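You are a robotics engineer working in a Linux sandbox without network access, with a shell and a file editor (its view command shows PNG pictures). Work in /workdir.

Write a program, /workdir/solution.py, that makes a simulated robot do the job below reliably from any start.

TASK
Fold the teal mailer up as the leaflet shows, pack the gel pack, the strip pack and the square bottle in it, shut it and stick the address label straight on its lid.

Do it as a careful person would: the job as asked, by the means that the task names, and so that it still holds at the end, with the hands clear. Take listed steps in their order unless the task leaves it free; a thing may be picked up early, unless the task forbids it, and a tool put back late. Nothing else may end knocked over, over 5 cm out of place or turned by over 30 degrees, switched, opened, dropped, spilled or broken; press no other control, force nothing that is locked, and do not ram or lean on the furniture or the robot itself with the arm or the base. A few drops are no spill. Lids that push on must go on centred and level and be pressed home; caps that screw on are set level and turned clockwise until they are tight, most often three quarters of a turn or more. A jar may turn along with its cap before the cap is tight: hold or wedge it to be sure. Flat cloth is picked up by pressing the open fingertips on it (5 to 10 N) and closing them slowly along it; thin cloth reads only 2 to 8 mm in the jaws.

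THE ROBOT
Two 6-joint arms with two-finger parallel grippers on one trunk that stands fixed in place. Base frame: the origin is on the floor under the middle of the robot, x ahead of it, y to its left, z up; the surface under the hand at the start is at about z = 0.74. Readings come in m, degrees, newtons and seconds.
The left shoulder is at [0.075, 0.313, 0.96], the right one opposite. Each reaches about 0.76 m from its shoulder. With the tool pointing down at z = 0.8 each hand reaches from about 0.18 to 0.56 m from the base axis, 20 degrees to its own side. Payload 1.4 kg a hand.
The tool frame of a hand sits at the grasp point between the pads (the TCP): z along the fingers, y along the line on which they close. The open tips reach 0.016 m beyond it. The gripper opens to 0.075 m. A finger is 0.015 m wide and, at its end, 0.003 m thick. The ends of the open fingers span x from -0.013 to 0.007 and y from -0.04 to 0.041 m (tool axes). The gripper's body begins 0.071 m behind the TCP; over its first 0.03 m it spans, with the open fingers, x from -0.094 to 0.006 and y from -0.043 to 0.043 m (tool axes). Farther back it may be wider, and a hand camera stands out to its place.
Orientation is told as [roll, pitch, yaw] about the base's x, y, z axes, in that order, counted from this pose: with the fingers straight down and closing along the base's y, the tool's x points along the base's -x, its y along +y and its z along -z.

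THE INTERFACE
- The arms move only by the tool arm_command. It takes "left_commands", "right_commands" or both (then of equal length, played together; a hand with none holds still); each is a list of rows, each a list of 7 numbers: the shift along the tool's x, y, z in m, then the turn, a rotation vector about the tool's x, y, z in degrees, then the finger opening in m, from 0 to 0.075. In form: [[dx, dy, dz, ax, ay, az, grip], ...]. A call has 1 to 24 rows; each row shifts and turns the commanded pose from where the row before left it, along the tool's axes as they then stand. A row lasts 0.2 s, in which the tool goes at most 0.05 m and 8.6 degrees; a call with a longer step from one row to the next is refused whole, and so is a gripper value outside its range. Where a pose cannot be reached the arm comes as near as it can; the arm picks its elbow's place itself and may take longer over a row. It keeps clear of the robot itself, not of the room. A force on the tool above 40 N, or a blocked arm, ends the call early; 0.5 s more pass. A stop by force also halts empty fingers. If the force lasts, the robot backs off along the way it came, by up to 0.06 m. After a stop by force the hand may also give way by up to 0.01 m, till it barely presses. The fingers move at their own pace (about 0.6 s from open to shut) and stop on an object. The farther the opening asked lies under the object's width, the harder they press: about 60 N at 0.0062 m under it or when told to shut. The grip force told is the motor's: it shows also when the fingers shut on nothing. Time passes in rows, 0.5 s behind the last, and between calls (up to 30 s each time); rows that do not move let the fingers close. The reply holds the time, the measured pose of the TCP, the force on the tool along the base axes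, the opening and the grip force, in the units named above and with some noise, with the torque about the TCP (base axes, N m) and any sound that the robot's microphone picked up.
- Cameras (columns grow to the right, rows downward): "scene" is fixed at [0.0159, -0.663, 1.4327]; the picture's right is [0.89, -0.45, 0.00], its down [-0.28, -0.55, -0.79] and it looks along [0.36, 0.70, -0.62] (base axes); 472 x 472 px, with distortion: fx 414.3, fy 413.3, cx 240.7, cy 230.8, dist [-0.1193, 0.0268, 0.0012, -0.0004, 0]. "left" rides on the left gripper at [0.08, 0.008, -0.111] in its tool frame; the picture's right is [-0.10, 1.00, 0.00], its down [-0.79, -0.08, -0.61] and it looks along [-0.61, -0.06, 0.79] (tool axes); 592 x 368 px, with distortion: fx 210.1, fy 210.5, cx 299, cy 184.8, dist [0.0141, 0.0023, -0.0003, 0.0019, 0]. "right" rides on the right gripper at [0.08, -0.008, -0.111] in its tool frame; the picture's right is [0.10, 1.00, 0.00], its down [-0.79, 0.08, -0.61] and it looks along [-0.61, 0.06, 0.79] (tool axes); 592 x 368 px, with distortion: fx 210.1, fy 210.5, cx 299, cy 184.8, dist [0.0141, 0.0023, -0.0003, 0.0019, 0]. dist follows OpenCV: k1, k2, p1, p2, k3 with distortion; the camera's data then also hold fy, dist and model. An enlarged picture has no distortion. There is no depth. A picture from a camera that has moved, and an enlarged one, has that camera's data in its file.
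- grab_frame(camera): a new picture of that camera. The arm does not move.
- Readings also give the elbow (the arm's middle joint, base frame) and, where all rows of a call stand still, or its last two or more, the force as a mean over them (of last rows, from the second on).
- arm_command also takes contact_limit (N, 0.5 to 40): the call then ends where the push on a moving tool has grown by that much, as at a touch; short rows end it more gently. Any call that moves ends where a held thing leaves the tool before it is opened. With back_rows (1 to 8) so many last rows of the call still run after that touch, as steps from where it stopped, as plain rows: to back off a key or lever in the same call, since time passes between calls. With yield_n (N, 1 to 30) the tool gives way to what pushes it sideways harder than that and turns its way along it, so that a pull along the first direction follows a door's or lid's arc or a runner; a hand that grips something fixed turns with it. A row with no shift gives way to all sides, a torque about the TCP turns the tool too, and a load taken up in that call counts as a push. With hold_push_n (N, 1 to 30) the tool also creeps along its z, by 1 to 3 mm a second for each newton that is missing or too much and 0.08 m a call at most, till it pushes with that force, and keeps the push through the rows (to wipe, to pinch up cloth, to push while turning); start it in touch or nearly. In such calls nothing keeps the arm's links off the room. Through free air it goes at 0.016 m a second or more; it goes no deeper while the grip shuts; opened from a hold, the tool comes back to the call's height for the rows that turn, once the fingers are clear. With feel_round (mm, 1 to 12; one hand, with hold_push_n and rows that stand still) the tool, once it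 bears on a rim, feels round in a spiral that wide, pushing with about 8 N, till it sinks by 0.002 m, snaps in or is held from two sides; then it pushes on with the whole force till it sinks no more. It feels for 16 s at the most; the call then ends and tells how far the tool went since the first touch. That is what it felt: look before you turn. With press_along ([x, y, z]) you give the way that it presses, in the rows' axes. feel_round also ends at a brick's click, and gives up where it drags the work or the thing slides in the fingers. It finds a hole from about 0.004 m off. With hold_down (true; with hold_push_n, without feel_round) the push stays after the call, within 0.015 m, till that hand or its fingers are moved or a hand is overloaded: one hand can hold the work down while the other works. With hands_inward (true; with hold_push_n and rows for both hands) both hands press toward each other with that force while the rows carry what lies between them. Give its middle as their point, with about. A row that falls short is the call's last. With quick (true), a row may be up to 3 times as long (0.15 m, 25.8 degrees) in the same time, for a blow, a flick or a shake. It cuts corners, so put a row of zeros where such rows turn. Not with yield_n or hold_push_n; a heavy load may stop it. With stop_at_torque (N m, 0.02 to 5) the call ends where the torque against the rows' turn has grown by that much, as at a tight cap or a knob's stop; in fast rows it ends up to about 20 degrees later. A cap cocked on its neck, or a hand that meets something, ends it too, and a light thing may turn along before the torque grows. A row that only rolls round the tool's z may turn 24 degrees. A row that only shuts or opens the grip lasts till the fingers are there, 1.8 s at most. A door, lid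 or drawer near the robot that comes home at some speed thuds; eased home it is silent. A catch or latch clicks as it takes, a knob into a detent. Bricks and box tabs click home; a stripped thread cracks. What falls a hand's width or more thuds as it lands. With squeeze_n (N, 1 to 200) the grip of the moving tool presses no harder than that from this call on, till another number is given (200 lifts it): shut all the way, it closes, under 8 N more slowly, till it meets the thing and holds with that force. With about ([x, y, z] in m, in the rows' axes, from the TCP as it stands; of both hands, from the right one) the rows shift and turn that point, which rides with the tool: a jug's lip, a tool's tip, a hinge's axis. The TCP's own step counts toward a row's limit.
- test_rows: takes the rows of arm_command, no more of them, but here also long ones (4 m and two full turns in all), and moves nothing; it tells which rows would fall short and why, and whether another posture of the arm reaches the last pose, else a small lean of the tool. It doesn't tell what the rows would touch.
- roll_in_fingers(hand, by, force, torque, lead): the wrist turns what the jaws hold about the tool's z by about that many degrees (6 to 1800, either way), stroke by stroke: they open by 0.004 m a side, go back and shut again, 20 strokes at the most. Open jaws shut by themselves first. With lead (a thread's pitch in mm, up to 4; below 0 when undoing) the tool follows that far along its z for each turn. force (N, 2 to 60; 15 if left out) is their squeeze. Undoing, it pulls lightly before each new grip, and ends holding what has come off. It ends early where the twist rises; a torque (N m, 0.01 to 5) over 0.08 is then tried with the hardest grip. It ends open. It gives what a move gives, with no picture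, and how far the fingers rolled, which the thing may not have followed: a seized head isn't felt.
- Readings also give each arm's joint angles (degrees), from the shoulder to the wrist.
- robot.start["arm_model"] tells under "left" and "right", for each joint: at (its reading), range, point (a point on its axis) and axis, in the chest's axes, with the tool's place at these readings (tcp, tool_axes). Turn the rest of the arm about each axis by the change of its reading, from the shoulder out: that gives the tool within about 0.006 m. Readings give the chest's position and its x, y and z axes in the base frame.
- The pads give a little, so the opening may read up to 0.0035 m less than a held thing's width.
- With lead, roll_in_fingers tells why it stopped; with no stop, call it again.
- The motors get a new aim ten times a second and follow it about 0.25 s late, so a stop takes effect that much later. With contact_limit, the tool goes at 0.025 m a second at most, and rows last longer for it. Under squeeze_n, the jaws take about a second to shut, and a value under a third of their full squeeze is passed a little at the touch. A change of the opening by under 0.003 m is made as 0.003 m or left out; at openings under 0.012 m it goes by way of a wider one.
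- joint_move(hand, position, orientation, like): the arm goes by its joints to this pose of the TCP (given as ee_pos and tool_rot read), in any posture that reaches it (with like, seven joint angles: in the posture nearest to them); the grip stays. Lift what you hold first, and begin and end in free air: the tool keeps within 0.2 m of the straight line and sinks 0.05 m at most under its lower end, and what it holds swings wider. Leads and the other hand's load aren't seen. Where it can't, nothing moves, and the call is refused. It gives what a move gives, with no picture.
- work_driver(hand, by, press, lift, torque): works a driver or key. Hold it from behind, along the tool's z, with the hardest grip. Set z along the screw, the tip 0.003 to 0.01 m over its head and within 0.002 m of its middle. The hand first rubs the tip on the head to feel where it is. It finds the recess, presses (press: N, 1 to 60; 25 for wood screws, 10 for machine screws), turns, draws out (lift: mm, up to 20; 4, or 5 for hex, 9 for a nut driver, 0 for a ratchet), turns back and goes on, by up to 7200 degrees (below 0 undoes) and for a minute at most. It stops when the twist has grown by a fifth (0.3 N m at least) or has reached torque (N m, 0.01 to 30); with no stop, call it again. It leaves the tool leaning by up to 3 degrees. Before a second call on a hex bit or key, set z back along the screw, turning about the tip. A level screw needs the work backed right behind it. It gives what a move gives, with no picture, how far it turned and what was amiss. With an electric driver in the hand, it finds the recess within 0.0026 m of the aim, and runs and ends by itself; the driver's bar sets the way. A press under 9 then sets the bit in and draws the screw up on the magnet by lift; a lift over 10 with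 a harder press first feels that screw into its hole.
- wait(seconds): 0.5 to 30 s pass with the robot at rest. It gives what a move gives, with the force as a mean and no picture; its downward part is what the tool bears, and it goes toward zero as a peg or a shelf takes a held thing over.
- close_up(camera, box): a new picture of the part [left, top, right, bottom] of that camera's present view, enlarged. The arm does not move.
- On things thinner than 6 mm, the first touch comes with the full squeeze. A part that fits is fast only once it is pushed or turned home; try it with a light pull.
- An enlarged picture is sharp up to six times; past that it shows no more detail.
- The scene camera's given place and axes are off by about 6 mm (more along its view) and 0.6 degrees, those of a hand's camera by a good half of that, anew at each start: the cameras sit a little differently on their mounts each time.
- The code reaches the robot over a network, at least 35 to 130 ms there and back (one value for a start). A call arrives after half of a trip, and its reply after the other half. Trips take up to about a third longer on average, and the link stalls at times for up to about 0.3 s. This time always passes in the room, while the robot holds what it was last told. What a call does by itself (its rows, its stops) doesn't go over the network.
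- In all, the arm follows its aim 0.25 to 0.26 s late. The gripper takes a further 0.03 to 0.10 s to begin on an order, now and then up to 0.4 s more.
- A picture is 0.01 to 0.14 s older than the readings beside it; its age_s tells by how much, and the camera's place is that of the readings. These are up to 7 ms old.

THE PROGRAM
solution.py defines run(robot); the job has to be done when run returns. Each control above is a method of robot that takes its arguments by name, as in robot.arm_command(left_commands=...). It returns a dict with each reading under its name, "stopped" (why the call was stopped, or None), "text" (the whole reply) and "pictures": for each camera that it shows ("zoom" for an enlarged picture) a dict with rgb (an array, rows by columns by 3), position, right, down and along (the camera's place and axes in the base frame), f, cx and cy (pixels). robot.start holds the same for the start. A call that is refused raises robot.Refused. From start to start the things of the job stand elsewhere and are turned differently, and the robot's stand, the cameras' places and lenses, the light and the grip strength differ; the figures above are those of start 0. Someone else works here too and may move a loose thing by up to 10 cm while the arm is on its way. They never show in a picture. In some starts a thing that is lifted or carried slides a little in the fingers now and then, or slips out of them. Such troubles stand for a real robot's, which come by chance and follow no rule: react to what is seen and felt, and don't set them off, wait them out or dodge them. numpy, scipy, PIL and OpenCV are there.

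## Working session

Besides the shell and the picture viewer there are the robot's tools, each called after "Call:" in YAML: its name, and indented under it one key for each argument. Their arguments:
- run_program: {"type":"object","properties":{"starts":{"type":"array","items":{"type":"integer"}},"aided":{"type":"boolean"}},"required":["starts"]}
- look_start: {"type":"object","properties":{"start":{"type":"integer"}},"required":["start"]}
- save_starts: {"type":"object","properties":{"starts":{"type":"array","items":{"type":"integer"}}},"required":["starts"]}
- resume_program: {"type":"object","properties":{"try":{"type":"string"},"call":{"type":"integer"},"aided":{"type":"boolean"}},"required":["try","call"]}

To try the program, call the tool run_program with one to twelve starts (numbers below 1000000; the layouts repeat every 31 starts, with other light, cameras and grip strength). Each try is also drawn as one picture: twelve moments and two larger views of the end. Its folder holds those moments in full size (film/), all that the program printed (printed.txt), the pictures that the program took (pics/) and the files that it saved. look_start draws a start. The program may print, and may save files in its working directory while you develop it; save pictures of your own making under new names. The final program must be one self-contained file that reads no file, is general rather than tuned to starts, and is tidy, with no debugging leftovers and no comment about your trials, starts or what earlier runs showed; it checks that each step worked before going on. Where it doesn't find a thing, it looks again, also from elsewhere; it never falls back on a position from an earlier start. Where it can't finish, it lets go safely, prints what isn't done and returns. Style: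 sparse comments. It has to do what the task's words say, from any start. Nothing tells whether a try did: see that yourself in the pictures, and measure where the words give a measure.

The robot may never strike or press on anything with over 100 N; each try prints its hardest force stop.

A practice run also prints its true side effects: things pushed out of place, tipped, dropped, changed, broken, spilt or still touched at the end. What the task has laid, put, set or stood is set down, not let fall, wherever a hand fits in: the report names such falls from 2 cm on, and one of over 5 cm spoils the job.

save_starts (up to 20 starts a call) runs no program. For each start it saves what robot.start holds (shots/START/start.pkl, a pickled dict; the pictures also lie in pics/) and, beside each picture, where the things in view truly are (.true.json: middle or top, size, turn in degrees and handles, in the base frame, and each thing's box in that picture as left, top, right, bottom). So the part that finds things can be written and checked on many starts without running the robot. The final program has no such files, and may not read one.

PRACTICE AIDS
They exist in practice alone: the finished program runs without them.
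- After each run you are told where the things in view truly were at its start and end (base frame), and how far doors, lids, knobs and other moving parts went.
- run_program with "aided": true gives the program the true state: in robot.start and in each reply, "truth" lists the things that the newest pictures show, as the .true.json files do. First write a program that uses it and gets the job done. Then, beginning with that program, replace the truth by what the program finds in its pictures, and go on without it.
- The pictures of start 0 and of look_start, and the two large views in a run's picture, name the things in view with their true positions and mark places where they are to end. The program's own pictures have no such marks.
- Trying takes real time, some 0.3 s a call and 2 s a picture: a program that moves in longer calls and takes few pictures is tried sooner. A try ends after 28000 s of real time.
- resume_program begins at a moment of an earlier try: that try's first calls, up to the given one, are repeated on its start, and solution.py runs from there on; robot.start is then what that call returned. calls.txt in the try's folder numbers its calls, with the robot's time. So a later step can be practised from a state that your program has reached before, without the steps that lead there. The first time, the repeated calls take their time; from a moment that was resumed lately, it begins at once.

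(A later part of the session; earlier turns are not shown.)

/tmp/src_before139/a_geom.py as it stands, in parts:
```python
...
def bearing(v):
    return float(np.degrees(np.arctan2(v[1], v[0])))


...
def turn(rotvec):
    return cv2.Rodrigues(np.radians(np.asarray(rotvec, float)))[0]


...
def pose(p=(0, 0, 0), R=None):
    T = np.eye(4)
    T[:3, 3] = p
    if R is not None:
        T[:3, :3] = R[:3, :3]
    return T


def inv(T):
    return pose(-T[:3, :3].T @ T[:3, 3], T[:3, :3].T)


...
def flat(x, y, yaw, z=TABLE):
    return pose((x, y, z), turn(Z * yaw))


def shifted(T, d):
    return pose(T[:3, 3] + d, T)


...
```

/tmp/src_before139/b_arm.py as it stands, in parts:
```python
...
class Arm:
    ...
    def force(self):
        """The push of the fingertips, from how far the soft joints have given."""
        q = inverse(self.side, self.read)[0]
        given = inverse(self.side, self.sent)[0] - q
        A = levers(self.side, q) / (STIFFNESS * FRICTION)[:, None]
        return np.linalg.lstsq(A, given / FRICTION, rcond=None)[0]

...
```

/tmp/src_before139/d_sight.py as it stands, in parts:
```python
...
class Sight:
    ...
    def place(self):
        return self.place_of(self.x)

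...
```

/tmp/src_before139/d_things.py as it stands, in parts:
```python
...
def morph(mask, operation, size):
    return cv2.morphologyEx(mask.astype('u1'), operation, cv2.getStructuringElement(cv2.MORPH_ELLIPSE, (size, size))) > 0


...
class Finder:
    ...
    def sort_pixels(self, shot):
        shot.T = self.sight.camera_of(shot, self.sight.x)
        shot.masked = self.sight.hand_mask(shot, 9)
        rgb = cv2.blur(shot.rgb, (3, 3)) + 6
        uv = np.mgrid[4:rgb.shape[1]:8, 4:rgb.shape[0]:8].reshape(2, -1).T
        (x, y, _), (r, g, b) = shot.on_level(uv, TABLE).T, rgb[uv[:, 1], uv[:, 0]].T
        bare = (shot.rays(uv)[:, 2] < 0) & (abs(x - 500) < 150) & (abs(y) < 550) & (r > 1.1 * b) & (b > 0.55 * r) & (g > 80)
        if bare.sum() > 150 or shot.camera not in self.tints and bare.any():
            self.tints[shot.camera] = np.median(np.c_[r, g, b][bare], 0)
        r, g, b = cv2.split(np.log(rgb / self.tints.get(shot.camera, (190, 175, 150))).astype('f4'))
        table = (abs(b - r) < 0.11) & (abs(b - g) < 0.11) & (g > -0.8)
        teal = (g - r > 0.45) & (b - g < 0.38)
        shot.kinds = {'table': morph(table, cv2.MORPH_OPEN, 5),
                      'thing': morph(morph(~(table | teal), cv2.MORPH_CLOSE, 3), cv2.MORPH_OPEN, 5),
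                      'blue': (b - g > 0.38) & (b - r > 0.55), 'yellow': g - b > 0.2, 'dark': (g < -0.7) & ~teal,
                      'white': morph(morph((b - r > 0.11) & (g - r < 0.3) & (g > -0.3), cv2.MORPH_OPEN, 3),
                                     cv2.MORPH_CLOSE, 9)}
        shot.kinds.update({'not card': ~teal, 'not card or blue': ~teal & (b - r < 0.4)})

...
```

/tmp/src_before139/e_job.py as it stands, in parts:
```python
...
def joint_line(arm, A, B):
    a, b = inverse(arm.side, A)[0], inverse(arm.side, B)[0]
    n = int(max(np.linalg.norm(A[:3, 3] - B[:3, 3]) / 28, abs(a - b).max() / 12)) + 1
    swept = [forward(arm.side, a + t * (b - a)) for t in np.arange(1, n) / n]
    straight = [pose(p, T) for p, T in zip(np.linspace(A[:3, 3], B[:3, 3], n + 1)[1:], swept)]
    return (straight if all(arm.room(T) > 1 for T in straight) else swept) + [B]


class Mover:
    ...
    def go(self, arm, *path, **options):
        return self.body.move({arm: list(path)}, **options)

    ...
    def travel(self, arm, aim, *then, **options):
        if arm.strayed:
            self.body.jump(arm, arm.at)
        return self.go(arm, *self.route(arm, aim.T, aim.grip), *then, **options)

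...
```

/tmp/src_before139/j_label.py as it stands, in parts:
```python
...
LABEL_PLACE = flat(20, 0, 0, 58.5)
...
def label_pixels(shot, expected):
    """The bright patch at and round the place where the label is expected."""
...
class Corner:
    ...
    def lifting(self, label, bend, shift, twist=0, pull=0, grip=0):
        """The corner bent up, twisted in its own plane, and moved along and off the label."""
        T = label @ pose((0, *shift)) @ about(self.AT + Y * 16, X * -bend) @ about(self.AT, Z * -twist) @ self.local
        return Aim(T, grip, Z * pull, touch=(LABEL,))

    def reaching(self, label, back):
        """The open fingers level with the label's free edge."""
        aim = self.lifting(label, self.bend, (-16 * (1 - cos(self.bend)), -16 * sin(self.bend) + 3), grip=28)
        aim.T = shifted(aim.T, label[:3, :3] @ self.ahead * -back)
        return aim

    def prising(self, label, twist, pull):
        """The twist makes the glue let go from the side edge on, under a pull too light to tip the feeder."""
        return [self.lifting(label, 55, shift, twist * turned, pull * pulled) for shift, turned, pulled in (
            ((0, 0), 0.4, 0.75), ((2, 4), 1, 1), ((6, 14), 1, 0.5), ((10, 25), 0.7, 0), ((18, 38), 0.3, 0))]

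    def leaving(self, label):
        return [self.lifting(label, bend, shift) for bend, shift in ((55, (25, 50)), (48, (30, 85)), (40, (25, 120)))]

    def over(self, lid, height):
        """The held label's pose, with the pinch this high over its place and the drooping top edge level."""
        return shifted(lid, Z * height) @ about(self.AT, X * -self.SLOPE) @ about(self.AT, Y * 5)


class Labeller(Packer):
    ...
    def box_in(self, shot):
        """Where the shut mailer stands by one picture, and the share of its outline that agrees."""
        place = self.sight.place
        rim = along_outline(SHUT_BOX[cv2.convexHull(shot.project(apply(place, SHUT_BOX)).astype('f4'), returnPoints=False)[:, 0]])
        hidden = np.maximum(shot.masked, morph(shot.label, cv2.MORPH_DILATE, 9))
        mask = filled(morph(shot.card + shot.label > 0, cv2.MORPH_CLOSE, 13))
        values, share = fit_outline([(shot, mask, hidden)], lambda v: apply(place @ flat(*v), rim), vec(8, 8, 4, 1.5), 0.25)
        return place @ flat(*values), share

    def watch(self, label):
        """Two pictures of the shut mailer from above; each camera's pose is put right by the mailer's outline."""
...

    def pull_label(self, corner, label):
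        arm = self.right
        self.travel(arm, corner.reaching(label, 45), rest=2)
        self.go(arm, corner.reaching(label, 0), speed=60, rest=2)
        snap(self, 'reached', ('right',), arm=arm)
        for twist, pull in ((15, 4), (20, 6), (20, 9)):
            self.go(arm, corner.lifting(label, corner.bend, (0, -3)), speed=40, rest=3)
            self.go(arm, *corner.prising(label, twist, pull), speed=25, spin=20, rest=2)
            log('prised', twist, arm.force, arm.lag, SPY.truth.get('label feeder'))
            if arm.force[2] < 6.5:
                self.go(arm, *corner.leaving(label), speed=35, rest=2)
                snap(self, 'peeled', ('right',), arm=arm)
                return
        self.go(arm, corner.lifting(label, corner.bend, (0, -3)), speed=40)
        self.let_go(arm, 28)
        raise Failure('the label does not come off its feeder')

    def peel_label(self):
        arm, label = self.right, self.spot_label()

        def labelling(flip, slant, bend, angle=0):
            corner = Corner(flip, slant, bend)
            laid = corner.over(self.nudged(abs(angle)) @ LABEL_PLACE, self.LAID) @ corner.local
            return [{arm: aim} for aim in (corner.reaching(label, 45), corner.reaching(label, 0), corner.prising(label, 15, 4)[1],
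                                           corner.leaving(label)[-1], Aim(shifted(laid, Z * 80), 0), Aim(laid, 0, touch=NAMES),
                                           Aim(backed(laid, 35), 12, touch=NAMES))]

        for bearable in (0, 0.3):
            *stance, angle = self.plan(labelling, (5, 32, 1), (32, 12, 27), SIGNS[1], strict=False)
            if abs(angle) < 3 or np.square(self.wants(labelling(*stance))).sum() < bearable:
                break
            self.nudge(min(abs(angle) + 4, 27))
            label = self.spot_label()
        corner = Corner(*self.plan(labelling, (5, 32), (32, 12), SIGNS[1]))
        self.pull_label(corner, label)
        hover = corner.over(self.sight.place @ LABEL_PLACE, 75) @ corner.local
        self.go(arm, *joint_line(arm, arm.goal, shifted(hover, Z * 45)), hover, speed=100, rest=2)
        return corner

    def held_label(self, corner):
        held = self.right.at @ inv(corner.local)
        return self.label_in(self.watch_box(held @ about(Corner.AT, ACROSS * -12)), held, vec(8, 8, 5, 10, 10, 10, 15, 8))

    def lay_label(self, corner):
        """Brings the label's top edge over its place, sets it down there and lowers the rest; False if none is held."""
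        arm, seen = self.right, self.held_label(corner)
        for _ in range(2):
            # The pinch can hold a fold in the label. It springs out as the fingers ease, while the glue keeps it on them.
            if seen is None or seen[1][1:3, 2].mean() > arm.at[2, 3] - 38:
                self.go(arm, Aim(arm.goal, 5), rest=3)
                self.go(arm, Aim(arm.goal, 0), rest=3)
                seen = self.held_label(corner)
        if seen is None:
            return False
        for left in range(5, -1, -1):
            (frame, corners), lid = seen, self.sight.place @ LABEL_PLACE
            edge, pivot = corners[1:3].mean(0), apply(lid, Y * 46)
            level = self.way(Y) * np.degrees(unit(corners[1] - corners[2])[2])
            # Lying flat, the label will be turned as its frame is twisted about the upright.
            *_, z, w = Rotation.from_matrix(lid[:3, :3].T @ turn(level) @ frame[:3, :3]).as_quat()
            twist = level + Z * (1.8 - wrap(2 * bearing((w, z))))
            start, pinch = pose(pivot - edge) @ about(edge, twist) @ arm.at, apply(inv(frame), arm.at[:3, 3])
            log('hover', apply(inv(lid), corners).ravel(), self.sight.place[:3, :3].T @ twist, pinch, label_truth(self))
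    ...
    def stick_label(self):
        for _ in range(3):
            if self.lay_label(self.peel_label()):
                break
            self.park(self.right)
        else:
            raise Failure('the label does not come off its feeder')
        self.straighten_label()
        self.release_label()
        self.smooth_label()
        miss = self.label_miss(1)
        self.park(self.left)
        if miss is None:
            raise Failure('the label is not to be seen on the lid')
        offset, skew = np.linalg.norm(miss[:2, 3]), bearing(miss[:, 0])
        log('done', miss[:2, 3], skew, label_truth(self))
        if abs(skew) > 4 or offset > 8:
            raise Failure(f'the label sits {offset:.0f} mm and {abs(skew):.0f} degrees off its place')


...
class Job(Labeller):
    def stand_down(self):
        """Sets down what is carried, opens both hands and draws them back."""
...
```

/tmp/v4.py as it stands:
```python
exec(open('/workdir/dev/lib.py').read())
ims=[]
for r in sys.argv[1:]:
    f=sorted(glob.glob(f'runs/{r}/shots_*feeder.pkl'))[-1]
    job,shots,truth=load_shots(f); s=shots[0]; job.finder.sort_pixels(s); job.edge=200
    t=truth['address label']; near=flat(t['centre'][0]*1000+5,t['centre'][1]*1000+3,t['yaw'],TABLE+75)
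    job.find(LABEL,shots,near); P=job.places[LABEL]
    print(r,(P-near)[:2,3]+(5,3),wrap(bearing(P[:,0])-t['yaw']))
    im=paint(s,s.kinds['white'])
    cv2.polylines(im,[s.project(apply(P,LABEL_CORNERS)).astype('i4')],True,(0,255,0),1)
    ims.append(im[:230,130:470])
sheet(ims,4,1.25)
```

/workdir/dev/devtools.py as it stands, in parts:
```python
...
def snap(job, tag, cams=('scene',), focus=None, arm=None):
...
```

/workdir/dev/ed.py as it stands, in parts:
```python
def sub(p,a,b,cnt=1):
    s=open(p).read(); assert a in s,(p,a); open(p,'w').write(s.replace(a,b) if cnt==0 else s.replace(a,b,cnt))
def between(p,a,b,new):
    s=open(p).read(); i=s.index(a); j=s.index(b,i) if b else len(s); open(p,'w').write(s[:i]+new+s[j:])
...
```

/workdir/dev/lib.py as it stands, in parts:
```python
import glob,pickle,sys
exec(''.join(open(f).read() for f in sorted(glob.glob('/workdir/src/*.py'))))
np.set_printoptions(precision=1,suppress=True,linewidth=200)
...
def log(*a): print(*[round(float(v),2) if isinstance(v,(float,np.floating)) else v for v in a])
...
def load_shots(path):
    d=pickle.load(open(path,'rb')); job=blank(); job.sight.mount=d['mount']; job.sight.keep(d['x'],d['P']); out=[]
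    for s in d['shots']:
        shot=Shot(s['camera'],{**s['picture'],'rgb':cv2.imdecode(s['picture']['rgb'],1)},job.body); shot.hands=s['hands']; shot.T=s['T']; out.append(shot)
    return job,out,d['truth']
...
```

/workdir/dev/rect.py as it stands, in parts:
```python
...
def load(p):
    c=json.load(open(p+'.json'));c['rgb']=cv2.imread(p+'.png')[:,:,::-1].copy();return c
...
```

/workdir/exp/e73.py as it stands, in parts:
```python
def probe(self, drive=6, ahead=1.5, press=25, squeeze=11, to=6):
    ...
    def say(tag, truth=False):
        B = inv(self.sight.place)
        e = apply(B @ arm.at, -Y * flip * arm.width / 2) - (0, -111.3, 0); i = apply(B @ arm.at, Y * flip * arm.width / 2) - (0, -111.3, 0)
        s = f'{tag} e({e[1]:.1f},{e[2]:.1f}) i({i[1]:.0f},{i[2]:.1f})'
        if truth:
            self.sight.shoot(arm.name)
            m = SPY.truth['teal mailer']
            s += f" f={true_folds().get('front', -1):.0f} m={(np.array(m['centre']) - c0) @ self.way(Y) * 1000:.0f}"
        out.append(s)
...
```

View /workdir/pics/m.png

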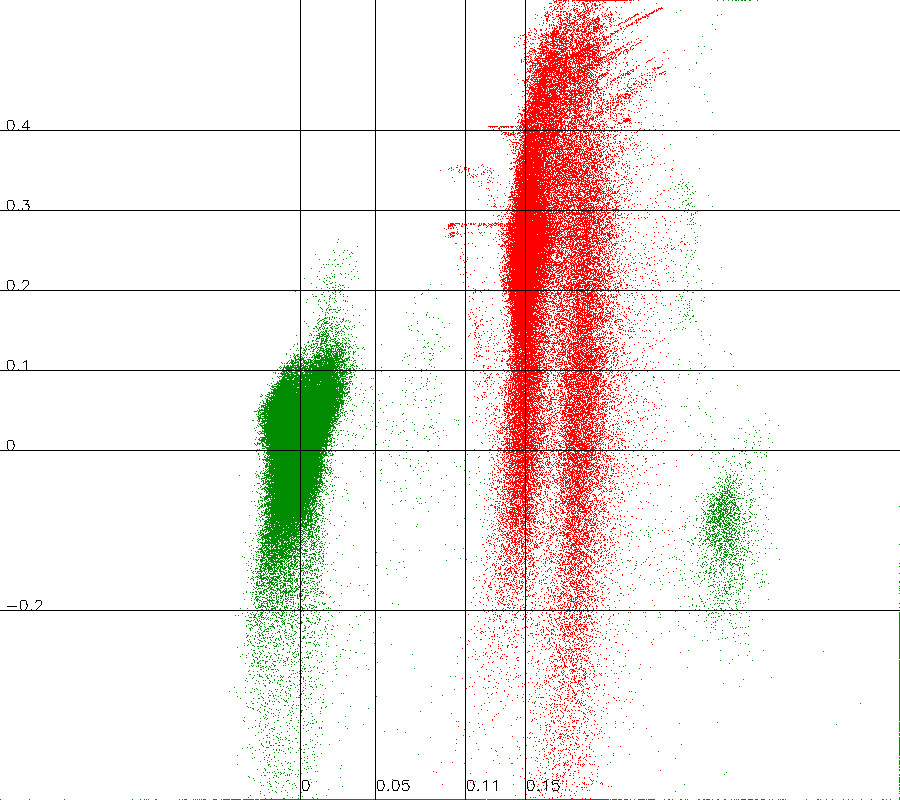

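```bash
cd /workdir; cp -r src /tmp/src_before145; grep -n "def let_go" -A14 src/*.py | cut -c1-170; grep -n "kinds\[" src/*.py | cut -c1-190; cat dev/build.py; cat exp/e60.py; ls exp | tail -15
```

```text
src/f_fold.py:84:    def let_go(self, arm, width=36, back=45):
src/f_fold.py-85-        self.go(arm, Aim(arm.goal, arm.grip), Aim(arm.goal, width), rest=2)
src/f_fold.py-86-        self.go(arm, in_reach(arm, backed(arm.goal, back)))
src/f_fold.py-87-
src/f_fold.py-88-    def follow(self, arm, aim_at, stops, effort, most):
src/f_fold.py-89-        """Goes through the stops against a crease, each time with as much more effort as the last step lacked.
src/f_fold.py-90-
src/f_fold.py-91-        The aims' pushes are those for each newton of effort along the way.
src/f_fold.py-92-        """
src/f_fold.py-93-        for stop in stops:
src/f_fold.py-94-            aim = aim_at(stop)
src/f_fold.py-95-            ahead = unit((aim.T - aim_at(stop - 1).T)[:3, 3])
src/f_fold.py-96-            aim.push *= effort
src/f_fold.py-97-            self.go(arm, aim, speed=90)
src/f_fold.py-98-            lag = (arm.goal - arm.at)[:3, 3] @ ahead
src/d_things.py:76:            sums += [weight * sample(shot.kinds[kind].astype('f4'), uv) for kind in kinds]
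src/d_things.py:121:        values = [(2 * shot.kinds[kind or LOOKS[name][0]] - 1) * (1 - shot.masked) for shot in shots]
src/d_things.py:127:            parts.append(([2 * shot.kinds['blue'] * (1 - shot.masked) for shot in shots], CAP))
src/d_things.py:139:            values = [(2 * (shot.kinds['dark'] | shot.kinds['white']) - 1) * (1 - shot.masked) for shot in shots]
src/h_pack.py:220:        log('shows', name, self.finder.cover([shot], [shot.kinds[kind] * (1 - shot.masked)], top) / max(1, self.finder.cover([shot], [1 - shot.masked], top)), in_box())
src/h_pack.py:221:        if self.finder.cover([shot], [(shot.kinds[kind] - share) * (1 - shot.masked)], top) > 0:
src/j_label.py:29:    white = shot.kinds['white'] & (shot.masked < 0.5)
src/j_label.py:33:    patch = shot.kinds['white'] & morph(morph(bright, cv2.MORPH_OPEN, 2), cv2.MORPH_CLOSE, 17) & (near > 0)
import sys,glob,base64,pickle
src=''.join(open(f).read() for f in sorted(glob.glob('src/*.py')))
blob=None
if len(sys.argv)>2:
    blob=[]
    for p in sys.argv[2:]:
        raw=open(p,'rb').read();blob.append(base64.b64encode(raw));print(p,'resume at call',pickle.loads(raw)['n'])
open('solution.py','w').write(src+open('dev/devtools.py').read()+f'\nBLOB={blob!r}\n'+open(sys.argv[1]).read())
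compile(open('solution.py').read(),'s','exec')
def experiment(job):
    job.work()
e62.py
e63.py
e64.py
e65.py
e66.py
e67.py
e68.py
e69.py
e7.py
e70.py
e71.py
e72.py
e73.py
e8.py
e9.py
```

```bash
cd /workdir; cat > /tmp/ed1.py <<'E'
exec(open('/workdir/dev/ed.py').read())
T='/workdir/src/d_things.py'; L='/workdir/src/j_label.py'
sub(T,"""        table = (abs(b - r) < 0.11) & (abs(b - g) < 0.11) & (g > -0.8)
""","""        glaring = (rgb[..., 2] > 240) & (b > 0.1)
        table = (abs(b - r) < 0.11) & (abs(b - g) < 0.11) & (g > -0.8) & ~glaring
""")
sub(T,"""                      'white': morph(morph((b - r > 0.11) & (g - r < 0.3) & (g > -0.3), cv2.MORPH_OPEN, 3),
                                     cv2.MORPH_CLOSE, 9)}""","""                      'white': morph(morph(((b - r > 0.11) | glaring) & (g - r < 0.3) & (g > -0.3), cv2.MORPH_OPEN, 3),
                                     cv2.MORPH_CLOSE, 9)}""")
sub(L,"""        hidden = np.maximum(shot.masked, morph(shot.label, cv2.MORPH_DILATE, 9))
""","""        hidden = np.maximum(shot.masked, morph(shot.label | morph(shot.kinds['dark'], cv2.MORPH_OPEN, 31), cv2.MORPH_DILATE, 9))
""")
between(L,"    def pull_label(","    def peel_label(",'''    def pull_label(self, corner, label):
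        """True if the label has come off; else it is let go of again."""
        arm = self.right
        self.travel(arm, corner.reaching(label, 45), rest=2)
        self.go(arm, corner.reaching(label, 0), speed=60, rest=2)
        snap(self, 'reached', ('right',), arm=arm)
        for twist, pull in ((15, 4), (20, 6), (20, 9)):
            self.go(arm, corner.lifting(label, corner.bend, (0, -3)), speed=40, rest=3)
            self.go(arm, *corner.prising(label, twist, pull), speed=25, spin=20, rest=2)
            log('prised', twist, arm.force, arm.lag, SPY.truth.get('label feeder'))
            for aim, most in zip(corner.leaving(label), (6.5, 12, 12)):
                if arm.force[2] < most:
                    self.go(arm, aim, speed=35, rest=2)
                    log('leaving', arm.force, arm.lag)
            snap(self, 'peeled', ('right',), arm=arm)
            if arm.force[2] < 6.5:
                return True
        self.go(arm, corner.lifting(label, corner.bend, (0, -3)), speed=40, rest=2)
        self.go(arm, corner.reaching(label, 0), rest=3)
        self.go(arm, corner.reaching(label, 45), speed=40)
        snap(self, 'gaveup', ('right',), arm=arm)
        return False

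''')
sub(L,"""        self.pull_label(corner, label)
        hover = corner.over(self.sight.place @ LABEL_PLACE, 75) @ corner.local
        self.go(arm, *joint_line(arm, arm.goal, shifted(hover, Z * 45)), hover, speed=100, rest=2)
        return corner
""","""        if self.pull_label(corner, label):
            hover = corner.over(self.sight.place @ LABEL_PLACE, 75) @ corner.local
            self.go(arm, *joint_line(arm, arm.goal, shifted(hover, Z * 45)), hover, speed=100, rest=2)
            return corner
""")
sub(L,"""            if self.lay_label(self.peel_label()):
""","""            corner = self.peel_label()
            if corner and self.lay_label(corner):
""")
sub(L,"""            seen = self.held_label(corner)
            if seen is None:
                break
        save""","""            seen = None
            with suppress(Failure):
                seen = self.held_label(corner)
            if seen is None:
                break
        save""")
E
cat dev/ed.py; python3 /tmp/ed1.py; rm -f pics/m.png; python3 /tmp/v4.py 135_start133 135_start138 136_start153 144_start1017 136_start156 136_start149 144_start153 136_start140
cat > /tmp/v6.py <<'E'
import sys
src=sys.argv[1]
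exec(open('/workdir/dev/lib.py').read().replace('/workdir/src',src))
import pickle
out={}
for f in sorted(glob.glob('runs/13[56]*/shots_*watch.pkl')+glob.glob('runs/144*/shots_*watch.pkl')):
    job,shots,truth=load_shots(f); s=shots[0]; job.finder.sort_pixels(s)
    t=truth['address label']; m=truth['teal mailer']
    B=job.sight.place@inv(flat(m['centre'][0]*1000,m['centre'][1]*1000,m['yaw']))
    L=B@pose(np.array(t['centre'])*1000,turn(Z*t['yaw'])@turn(X*-t['tilt']))
    s.label=label_pixels(s,L if t['centre'][1]>-0.2 and abs(L[:2,3]-job.sight.place[:2,3]).max()<80 else job.sight.place@LABEL_PLACE)
    P,share=job.box_in(s); d=inv(job.sight.place)@P
    out[f]=np.r_[share,d[:3,3],bearing(d[:,0])]
pickle.dump(out,open(sys.argv[2],'wb'))
E
(python3 /tmp/v6.py /tmp/src_before145 /tmp/a.pkl & python3 /tmp/v6.py /workdir/src /tmp/b.pkl; wait)
python3 - <<'E'
import pickle,numpy as np
np.set_printoptions(precision=2,suppress=True,linewidth=200)
a,b=(pickle.load(open(f'/tmp/{k}.pkl','rb')) for k in 'ab')
A,B=np.array(list(a.values())),np.array(list(b.values()))
print(len(A),np.percentile(A[:,0],[0,2,5,25,50]),np.percentile(B[:,0],[0,2,5,25,50]),(B-A).mean(0),(B-A).std(0))
for f in a:
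    if abs(a[f]-b[f])[1:].max()>1.2 or min(a[f][0],b[f][0])<0.5: print(f[5:],a[f],b[f])
E
```

```text
def sub(p,a,b,cnt=1):
    s=open(p).read(); assert a in s,(p,a); open(p,'w').write(s.replace(a,b) if cnt==0 else s.replace(a,b,cnt))
def between(p,a,b,new):
    s=open(p).read(); i=s.index(a); j=s.index(b,i) if b else len(s); open(p,'w').write(s[:i]+new+s[j:])
A,B,M,R,D,E,F=('/workdir/src/'+n+'.py' for n in 'a_geom b_arm c_model c_room d_sight e_job f_fold'.split())
G='/workdir/src/g_lid.py'
find address label 0.66 
135_start133 [  7.  -16.4] -1.0
find address label 0.5 
135_start138 [ -8.1 -11. ] 0.0
find address label 0.81 
136_start153 [ 8.2 14. ] 1.0
find address label 0.74 
144_start1017 [10.8  0.6] 0.6000000000000227
find address label 0.98 
136_start156 [3.9 6.3] 1.3999999999999773
find address label 0.94 
136_start149 [10.9  1.9] 2.3999999999999773
find address label 0.98 
144_start153 [11.4 14.6] 2.5999999999999943
find address label 0.96 
136_start140 [-1.1 -2. ] 0.0
377 [0.33 0.57 0.59 0.68 0.79] [0.33 0.57 0.59 0.68 0.79] [ 0.01 -0.01 -0.12 -0.    0.02] [0.03 0.09 0.43 0.14 0.14]
135_start130/shots_574_watch.pkl [ 0.84  8.68 11.79  0.11  1.23] [ 0.93  8.73 10.   -0.04  1.99]
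135_start130/shots_589_watch.pkl [ 0.91 -0.74 -1.51 -0.75 -0.55] [ 1.   -0.55 -3.5   0.23  0.15]
135_start130/shots_594_watch.pkl [ 0.83  0.09 -1.51 -0.56 -0.7 ] [ 0.87  0.13 -3.34  0.2  -0.09]
135_start130/shots_607_watch.pkl [ 0.8   0.1  -1.72  0.25 -0.46] [ 0.98  0.07 -4.17  0.44 -0.18]
135_start133/shots_606_watch.pkl [ 0.87  0.49  1.42 -1.32 -0.37] [ 0.96  0.26 -0.57 -1.07  0.17]
135_start133/shots_611_watch.pkl [ 0.92 -0.08  0.97 -1.06 -0.61] [ 0.97 -0.11 -0.41 -0.9   0.12]
135_start136/shots_605_watch.pkl [ 0.8   7.89  4.43 -0.66 -0.27] [ 0.87  7.94  2.42 -0.95  0.44]
135_start136/shots_630_watch.pkl [ 0.86 -0.35 -1.63 -1.37 -0.73] [ 0.79 -0.25 -3.3  -0.87 -0.26]
135_start136/shots_638_watch.pkl [ 0.81 -0.81 -0.75 -0.73 -0.3 ] [ 0.82 -0.74 -2.58 -0.64 -0.14]
135_start138/shots_613_watch.pkl [ 0.8  -0.15 -1.38 -1.47 -0.51] [ 0.76 -0.04 -2.98 -1.08 -0.27]
135_start139/shots_650_watch.pkl [ 0.81 -0.19 -1.52 -0.08 -0.25] [ 0.9  -0.17 -2.85 -0.28 -0.76]
136_start149/shots_580_watch.pkl [ 0.48 -0.11 -4.31 -0.07  0.08] [ 0.48 -0.27 -4.5  -0.16 -0.15]
136_start152/shots_587_watch.pkl [ 0.79 10.14  3.85 -0.74 -1.56] [ 0.82 10.22  2.22 -1.09 -0.88]
136_start153/shots_663_watch.pkl [ 0.83  7.41 14.51 -0.03  2.68] [ 0.92  7.53 12.67 -0.1   3.43]
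136_start153/shots_691_watch.pkl [ 0.93 -1.77 -0.41 -0.46 -0.61] [ 0.82 -1.76 -1.7  -0.16 -0.17]
144_start1017/shots_589_watch.pkl [ 0.38  0.1  -2.79 -0.03 -0.19] [ 0.38  0.1  -2.79 -0.03 -0.19]
144_start1017/shots_593_watch.pkl [ 0.38 -0.48  2.75  0.05  2.23] [ 0.38 -0.76  2.7   0.04  2.18]
144_start1017/shots_597_watch.pkl [ 0.33  2.32  1.94 -0.03  1.21] [0.33 0.69 1.28 0.13 0.73]
144_start1021/shots_643_watch.pkl [ 0.8   9.23  5.32 -0.09 -0.4 ] [ 0.84  9.28  3.73 -0.32  0.31]
144_start1021/shots_664_watch.pkl [ 0.88  0.44 -1.94 -0.63 -0.71] [ 0.85  0.54 -3.6  -0.09 -0.16]
144_start1021/shots_669_watch.pkl [ 0.78  0.4  -1.3  -0.34 -0.16] [ 0.88  0.42 -3.52 -0.07  0.06]
144_start1021/shots_677_watch.pkl [ 0.74  0.26 -0.72 -0.15  0.09] [ 0.81  0.24 -3.32 -0.13 -0.02]
144_start153/shots_621_watch.pkl [ 0.81  8.95 16.01 -0.05  1.67] [ 0.9   8.99 14.09 -0.23  2.41]
```

View /workdir/pics/m.png

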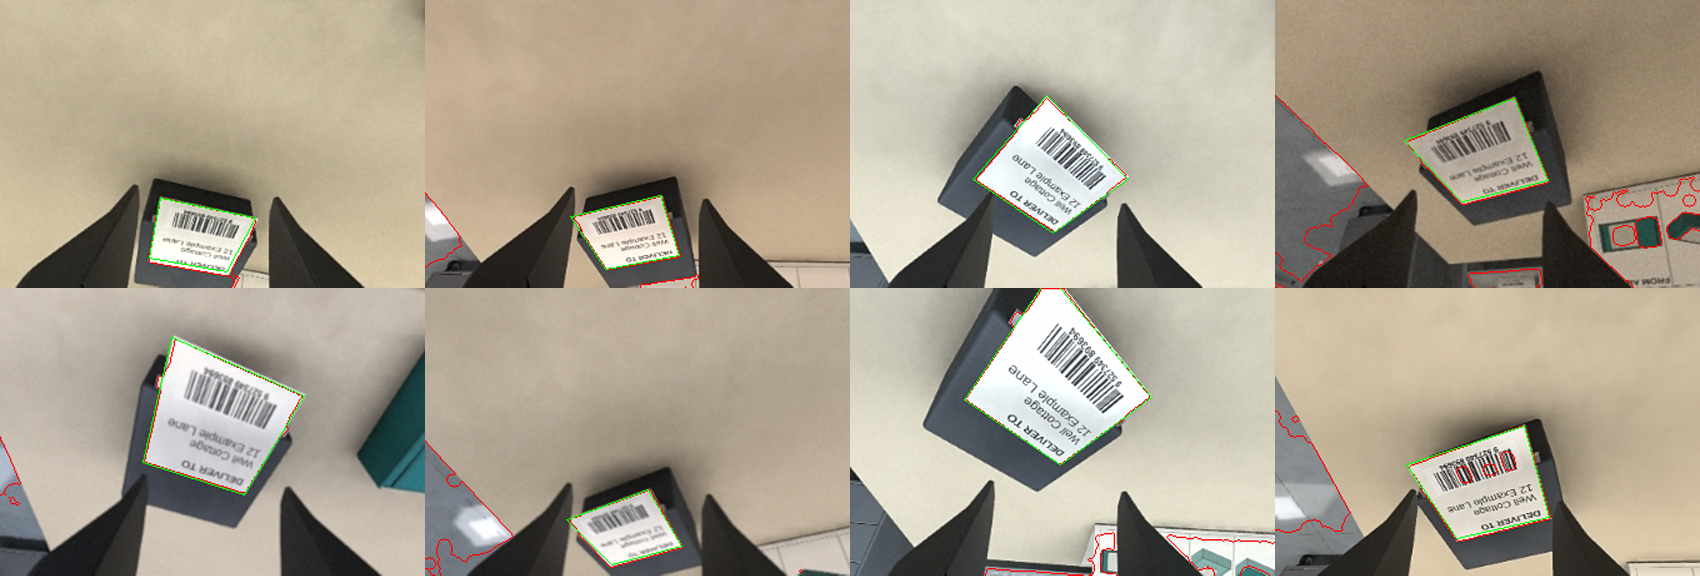

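```bash
cd /workdir; cat > /tmp/ed2.py <<'E'
exec(open('/workdir/dev/ed.py').read())
L='/workdir/src/j_label.py'
sub(L,"""        hidden = np.maximum(shot.masked, morph(shot.label | morph(shot.kinds['dark'], cv2.MORPH_OPEN, 31), cv2.MORPH_DILATE, 9))
""","""        hidden = np.maximum(shot.masked, morph(shot.label, cv2.MORPH_DILATE, 9))
""")
E
python3 /tmp/ed2.py; cat exp/e72.py exp/e73.py; cat > exp/e74.py <<'E'
def experiment(job):
    try:
        job.stick_label()
    except Failure:
        log(traceback.format_exc()); job.stand_down()
E
python3 dev/build.py exp/e74.py runs/144_start1017/state_make_sure_shut.pkl runs/144_start153/state_make_sure_shut.pkl
```

```text
def probe(self, k):
    def prying(side, flip, half, x, pitch, roll):
        return [{self.arm_at(side): Aim(self.pry_pose(flip, half * x, pitch, *where), 75, -Z * press, touch=family('front'))}
                for where, press in (((-8, -10, 35), 0), ((0,), 20), ((roll,), 20))]
    if not hasattr(self, 'pp'): self.pp = self.plan(prying, (45, 0, 28), (22, 22, 8), SIGNS[3])
    side, flip, half, x, pitch, most = self.pp
    arm = self.arm_at(side)
    def at(*where):
        return self.pry_pose(flip, half * x, pitch, *where)
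    def say(tag):
        B = inv(self.sight.place)
        e = apply(B @ arm.at, -Y * flip * 37.5); i = apply(B @ arm.at, Y * flip * 37.5)
        log(tag, 'edge', e - (0, -111.3, 0), 'inner', i[2].round(1), 'dq', inverse(arm.side, arm.sent)[0] - inverse(arm.side, arm.read)[0], wrench(self, arm).split(' ')[0:0], 'F', B[:3, :3] @ arm.force, 'ft', B[:3, :3] @ SPY.last[arm.name + '_force'])
    self.travel(arm, Aim(at(-8, -10, 35), 75), rest=1)
    self.look(arm, moved=6)
    log('q', inverse(arm.side, arm.read)[0], 'bias', arm.bias)
    say('hover')
    self.go(arm, at(-8, -10, 10), speed=30, rest=2); say('10')
    if k == 0:
        self.go(arm, Aim(at(-8, -10), 75, -Z * 2), speed=30, rest=2); say('down')
        for push in (1, 2.5, 4, 6):
            self.go(arm, Aim(at(-8, 7), 75, self.way((0, push, -2))), speed=30, rest=2); say(f'push{push}')
        snap(self, 'stuck', ('scene', arm.name), focus=((half * x, -90, 10), 70))
    else:
        for z in (6, 4, 2, 0, -2, -4):
            self.go(arm, at(-8, -10, z), speed=30, rest=2); say(f'z{z}')
        self.go(arm, at(-8, -10, 10), speed=30, rest=2)
        for y in (-10, -5, 0, 5):
            self.go(arm, at(-8, y, 1.0 * (k - 1)), speed=30, rest=2); say(f'y{y}')
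    self.go(arm, at(0, -5, 45))

def experiment(job):
    job.survey(); job.make_room()
    for k in (0, 1, 0, 2, 0):
        probe(job, k)
def probe(self, drive=6, ahead=1.5, press=25, squeeze=11, to=6):
    def prying(side, flip, half, x, pitch, roll):
        return [{self.arm_at(side): Aim(self.pry_pose(flip, half * x, pitch, *where), 75, -Z * press, touch=family('front'))}
                for where, press in (((-8, -10, 35), 0), ((0,), 20), ((roll,), 20))]
    if not hasattr(self, 'pp'): self.pp = self.plan(prying, (45, 0, 28), (22, 22, 8), SIGNS[3])
    side, flip, half, x, pitch, most = self.pp
    arm = self.arm_at(side)
    def at(*where):
        return self.pry_pose(flip, half * x, pitch, *where)
    def pressing(roll, grip, share=1.0):
        T = about(apply(level, Y * flip * 37.5), self.way(-X) * (roll + 2.3)) @ level
        return Aim(T, grip, self.way((0, drive, -press)), twist=np.cross(T[:3, 1] * flip * 39, -Z * press * share))
    def gone(along):
        return (arm.at - at(-8))[:3, 3] @ along
    out = []
    def say(tag, truth=False):
        B = inv(self.sight.place)
        e = apply(B @ arm.at, -Y * flip * arm.width / 2) - (0, -111.3, 0); i = apply(B @ arm.at, Y * flip * arm.width / 2) - (0, -111.3, 0)
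        s = f'{tag} e({e[1]:.1f},{e[2]:.1f}) i({i[1]:.0f},{i[2]:.1f})'
        if truth:
            self.sight.shoot(arm.name)
            m = SPY.truth['teal mailer']
            s += f" f={true_folds().get('front', -1):.0f} m={(np.array(m['centre']) - c0) @ self.way(Y) * 1000:.0f}"
        out.append(s)
    self.travel(arm, Aim(at(-8, -10, 35), 75), rest=1)
    self.look(arm, moved=6)
    c0 = np.array(SPY.truth['teal mailer']['centre'])
    self.go(arm, at(-8, -12, 8), at(-8, -12, 1), speed=30, rest=2)
    rise = 2 - gone(Z)
    self.go(arm, at(-8, -12, rise), at(-8, to, rise), speed=30, rest=1)
    say('slid', True)
    shift = gone(self.way(Y))
    self.go(arm, Aim(at(-2.3, shift), 75, self.way((0, ahead, -16))), speed=30, rest=2)
    say('flat', True)
    level = arm.at
    self.go(arm, pressing(-2.3, 75, share=0.9), rest=1)
    say('load')
    self.go(arm, pressing(-2.3, 0, share=0.9), rest=3, squeeze_n=squeeze)
    say('shut')
    reached = 0
    for roll in (3, 8):
        r = self.go(arm, pressing(roll, 0), spin=20, again=0)
        say(f'r{roll}', roll == 8)
        if r['stopped'] or arm.width < 50: break
        reached = roll
    self.go(arm, Aim(pressing(reached, 0).T, 75, -Z * 12), rest=3, squeeze_n=200)
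    self.go(arm, pressing(reached, 0).T, at(0, -5, 45))
    self.sight.expect_place(self.sight.place @ pose(Y * max(0, shift)), 1)
    return ' | '.join(out)

def experiment(job):
    job.survey(); job.make_room()
    V = [{}, dict(drive=3), dict(ahead=0), dict(drive=3, ahead=0)]
    for rep in range(2):
        for v in V:
            try:
                log('PROBE', v, probe(job, **v))
            except Failure as e:
                log('PROBE', v, 'fail', e)
runs/144_start1017/state_make_sure_shut.pkl resume at call 559
runs/144_start153/state_make_sure_shut.pkl resume at call 623
```

Call:
resume_program:
  try: "144_start1017"
  call: 559
  aided: true

```text
start 1017: the program ran to its end; ended at 1059 s after 93 calls; force stops 0; side effects: none; picture: runs/145_start1017/film.png
truly, at the start (base frame, m): teal mailer middle [0.461, -0.19, 0.741], turned -86.0 degrees; gel pack middle [0.649, 0.195, 0.748], turned 21.0 degrees; teal mailer inside top [0.465, -0.189, 0.743], turned -86.0 degrees; strip pack middle [0.532, 0.152, 0.748], turned -115.0 degrees; square bottle middle [0.396, 0.109, 0.755], turned -140.0 degrees; address label middle [0.613, -0.503, 0.815], turned -80.0 degrees; teal mailer front wall middle [0.379, -0.196, 0.741], turned to 0.0 degrees (shut 90.0, open 0.0); teal mailer left front ear middle [0.371, -0.077, 0.741], turned to -0.0 degrees (shut 90.0, open 0.0); teal mailer right front ear middle [0.389, -0.314, 0.741], turned to -0.0 degrees (shut 90.0, open 0.0); teal mailer left outer wall middle [0.452, -0.063, 0.741], turned to -0.0 degrees (shut 90.0, open 0.0); teal mailer right outer wall middle [0.471, -0.317, 0.741], turned to -0.0 degrees (shut 90.0, open 0.0); teal mailer left wall top middle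 [0.449, -0.03, 0.741], turned to 0.0 degrees (shut 90.0, open 0.0); teal mailer back wall middle [0.544, -0.184, 0.741], turned to -0.0 degrees (shut 90.0, open 0.0); teal mailer right wall top middle [0.473, -0.349, 0.741], turned to 0.0 degrees (shut 90.0, open 0.0); teal mailer left inner wall middle [0.447, 0.001, 0.741], turned to 0.0 degrees (shut 90.0, open 0.0); teal mailer left back ear middle [0.534, -0.065, 0.741], turned to 0.0 degrees (shut 90.0, open 0.0)
truly, at the end (base frame, m): teal mailer middle [0.382, -0.008, 0.741], turned -93.0 degrees; address label middle [0.379, -0.027, 0.799], turned -91.0 degrees; teal mailer right wall top middle [0.377, -0.103, 0.8], turned to 85.8 degrees (shut 90.0, open 0.0); teal mailer left wall top middle [0.386, 0.088, 0.799], turned to 93.6 degrees (shut 90.0, open 0.0); teal mailer right front ear middle [0.346, -0.101, 0.769], turned to 89.5 degrees (shut 90.0, open 0.0); teal mailer right outer wall middle [0.377, -0.106, 0.771], turned to 89.5 degrees (shut 90.0, open 0.0); teal mailer left front ear middle [0.356, 0.089, 0.769], turned to 89.5 degrees (shut 90.0, open 0.0); teal mailer right inner wall middle [0.377, -0.099, 0.772], turned to 93.5 degrees (shut 90.0, open 0.0); teal mailer left outer wall middle [0.387, 0.091, 0.771], turned to 89.5 degrees (shut 90.0, open 0.0); teal mailer left inner wall middle [0.386, 0.084, 0.771], turned to 85.7 degrees (shut 90.0, open 0.0); teal mailer left lid wing middle [0.386, 0.074, 0.777], turned to 103.3 degrees (shut 90.0, open 0.0); teal mailer lid middle [0.382, -0.008, 0.797], turned to 91.3 degrees (shut 90.0, open 0.0); teal mailer front wall middle [0.327, -0.005, 0.77], turned to 89.2 degrees (shut 90.0, open 0.0); teal mailer tuck flap middle [0.33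, -0.005, 0.769], turned to 88.2 degrees (shut 90.0, open 0.0); teal mailer back wall middle [0.435, -0.01, 0.771], turned to 91.2 degrees (shut 90.0, open 0.0); manifold lid middle [0.393, 0.624, 0.765], turned -90.0 degrees
truly, parts that move: teal mailer front wall turns from 90 (shut) to 0 (open) degrees: 0 at the start, 0 to 154.3 on the way, 89.2 at the end; teal mailer left front ear turns from 90 (shut) to 0 (open) degrees: -0 at the start, -51.7 to 149.9 on the way, 89.5 at the end; teal mailer right front ear turns from 90 (shut) to 0 (open) degrees: -0 at the start, -51.7 to 137.8 on the way, 89.5 at the end; teal mailer left outer wall turns from 90 (shut) to 0 (open) degrees: -0 at the start, -0 to 90.5 on the way, 89.5 at the end; teal mailer right outer wall turns from 90 (shut) to 0 (open) degrees: -0 at the start, -0 to 90.5 on the way, 89.5 at the end; teal mailer left wall top turns from 90 (shut) to 0 (open) degrees: 0 at the start, 0 to 99.5 on the way, 93.6 at the end; teal mailer back wall turns from 90 (shut) to 0 (open) degrees: -0 at the start, -1.5 to 133.1 on the way, 91.2 at the end; teal mailer right wall top turns from 90 (shut) to 0 (open) degrees: 0 at the start, 0 to 97.9 on the way, 85.8 at the end
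```

Call:
resume_program:
  try: "144_start153"
  call: 623
  aided: true

```text
start 153: the program ran to its end; ended at 1133 s after 70 calls; force stops 0; side effects: none; picture: runs/146_start153/film.png
truly, at the start (base frame, m): teal mailer middle [0.464, -0.009, 0.741], turned -81.0 degrees; gel pack middle [0.536, 0.409, 0.748], turned 38.0 degrees; teal mailer inside top [0.468, -0.008, 0.743], turned -81.0 degrees; strip pack middle [0.643, 0.301, 0.748], turned -40.0 degrees; square bottle middle [0.437, 0.296, 0.755], turned 99.0 degrees; address label middle [0.565, -0.284, 0.815], turned -126.0 degrees; teal mailer right inner wall middle [0.496, -0.198, 0.741], turned to 0.0 degrees (shut 90.0, open 0.0); teal mailer right front ear middle [0.403, -0.14, 0.741], turned to -0.0 degrees (shut 90.0, open 0.0); label feeder middle [0.595, -0.306, 0.777], turned -126.0 degrees; teal mailer right wall top middle [0.491, -0.167, 0.741], turned to 0.0 degrees (shut 90.0, open 0.0); teal mailer right outer wall middle [0.485, -0.135, 0.741], turned to -0.0 degrees (shut 90.0, open 0.0); manifold lid middle [0.443, 0.774, 0.765], turned -90.0 degrees
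truly, at the end (base frame, m): teal mailer middle [0.392, -0.015, 0.741], turned -90.0 degrees; address label middle [0.392, -0.036, 0.799], turned -91.0 degrees; teal mailer right wall top middle [0.391, -0.11, 0.8], turned to 87.5 degrees (shut 90.0, open 0.0); teal mailer left wall top middle [0.393, 0.08, 0.8], turned to 86.0 degrees (shut 90.0, open 0.0); teal mailer right front ear middle [0.361, -0.11, 0.769], turned to 89.5 degrees (shut 90.0, open 0.0); teal mailer left front ear middle [0.362, 0.081, 0.769], turned to 89.5 degrees (shut 90.0, open 0.0); teal mailer right outer wall middle [0.391, -0.113, 0.771], turned to 89.5 degrees (shut 90.0, open 0.0); teal mailer left outer wall middle [0.393, 0.084, 0.771], turned to 89.5 degrees (shut 90.0, open 0.0); teal mailer right inner wall middle [0.391, -0.106, 0.771], turned to 91.8 degrees (shut 90.0, open 0.0); teal mailer left inner wall middle [0.393, 0.077, 0.771], turned to 93.3 degrees (shut 90.0, open 0.0); teal mailer right lid wing middle [0.392, -0.097, 0.777], turned to 103.2 degrees (shut 90.0, open 0.0); teal mailer left lid wing middle [0.393, 0.067, 0.777], turned to 103.3 degrees (shut 90.0, open 0.0); teal mailer lid middle [0.392, -0.015, 0.797], turned to 91.4 degrees (shut 90.0, open 0.0); teal mailer front wall middle [0.338, -0.014, 0.77], turned to 89.3 degrees (shut 90.0, open 0.0); teal mailer tuck flap middle [0.341, -0.014, 0.769], turned to 88.2 degrees (shut 90.0, open 0.0); label feeder middle [0.595, -0.306, 0.777], turned -126.0 degrees
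truly, parts that move: teal mailer right inner wall turns from 90 (shut) to 0 (open) degrees: 0 at the start, 0 to 109.3 on the way, 91.8 at the end; teal mailer right front ear turns from 90 (shut) to 0 (open) degrees: -0 at the start, -51.5 to 142.3 on the way, 89.5 at the end; teal mailer right wall top turns from 90 (shut) to 0 (open) degrees: 0 at the start, 0 to 99.2 on the way, 87.5 at the end; teal mailer right outer wall turns from 90 (shut) to 0 (open) degrees: -0 at the start, -0 to 90.5 on the way, 89.5 at the end; teal mailer left inner wall turns from 90 (shut) to 0 (open) degrees: 0 at the start, 0 to 105.7 on the way, 93.3 at the end; teal mailer left wall top turns from 90 (shut) to 0 (open) degrees: 0 at the start, 0 to 99.3 on the way, 86 at the end; teal mailer left front ear turns from 90 (shut) to 0 (open) degrees: -0 at the start, -51.5 to 131.6 on the way, 89.5 at the end; teal mailer left outer wall turns from 90 (shut) to 0 (open) degrees: -0 at the start, -0 to 90.5 on the way, 89.5 at the end
```

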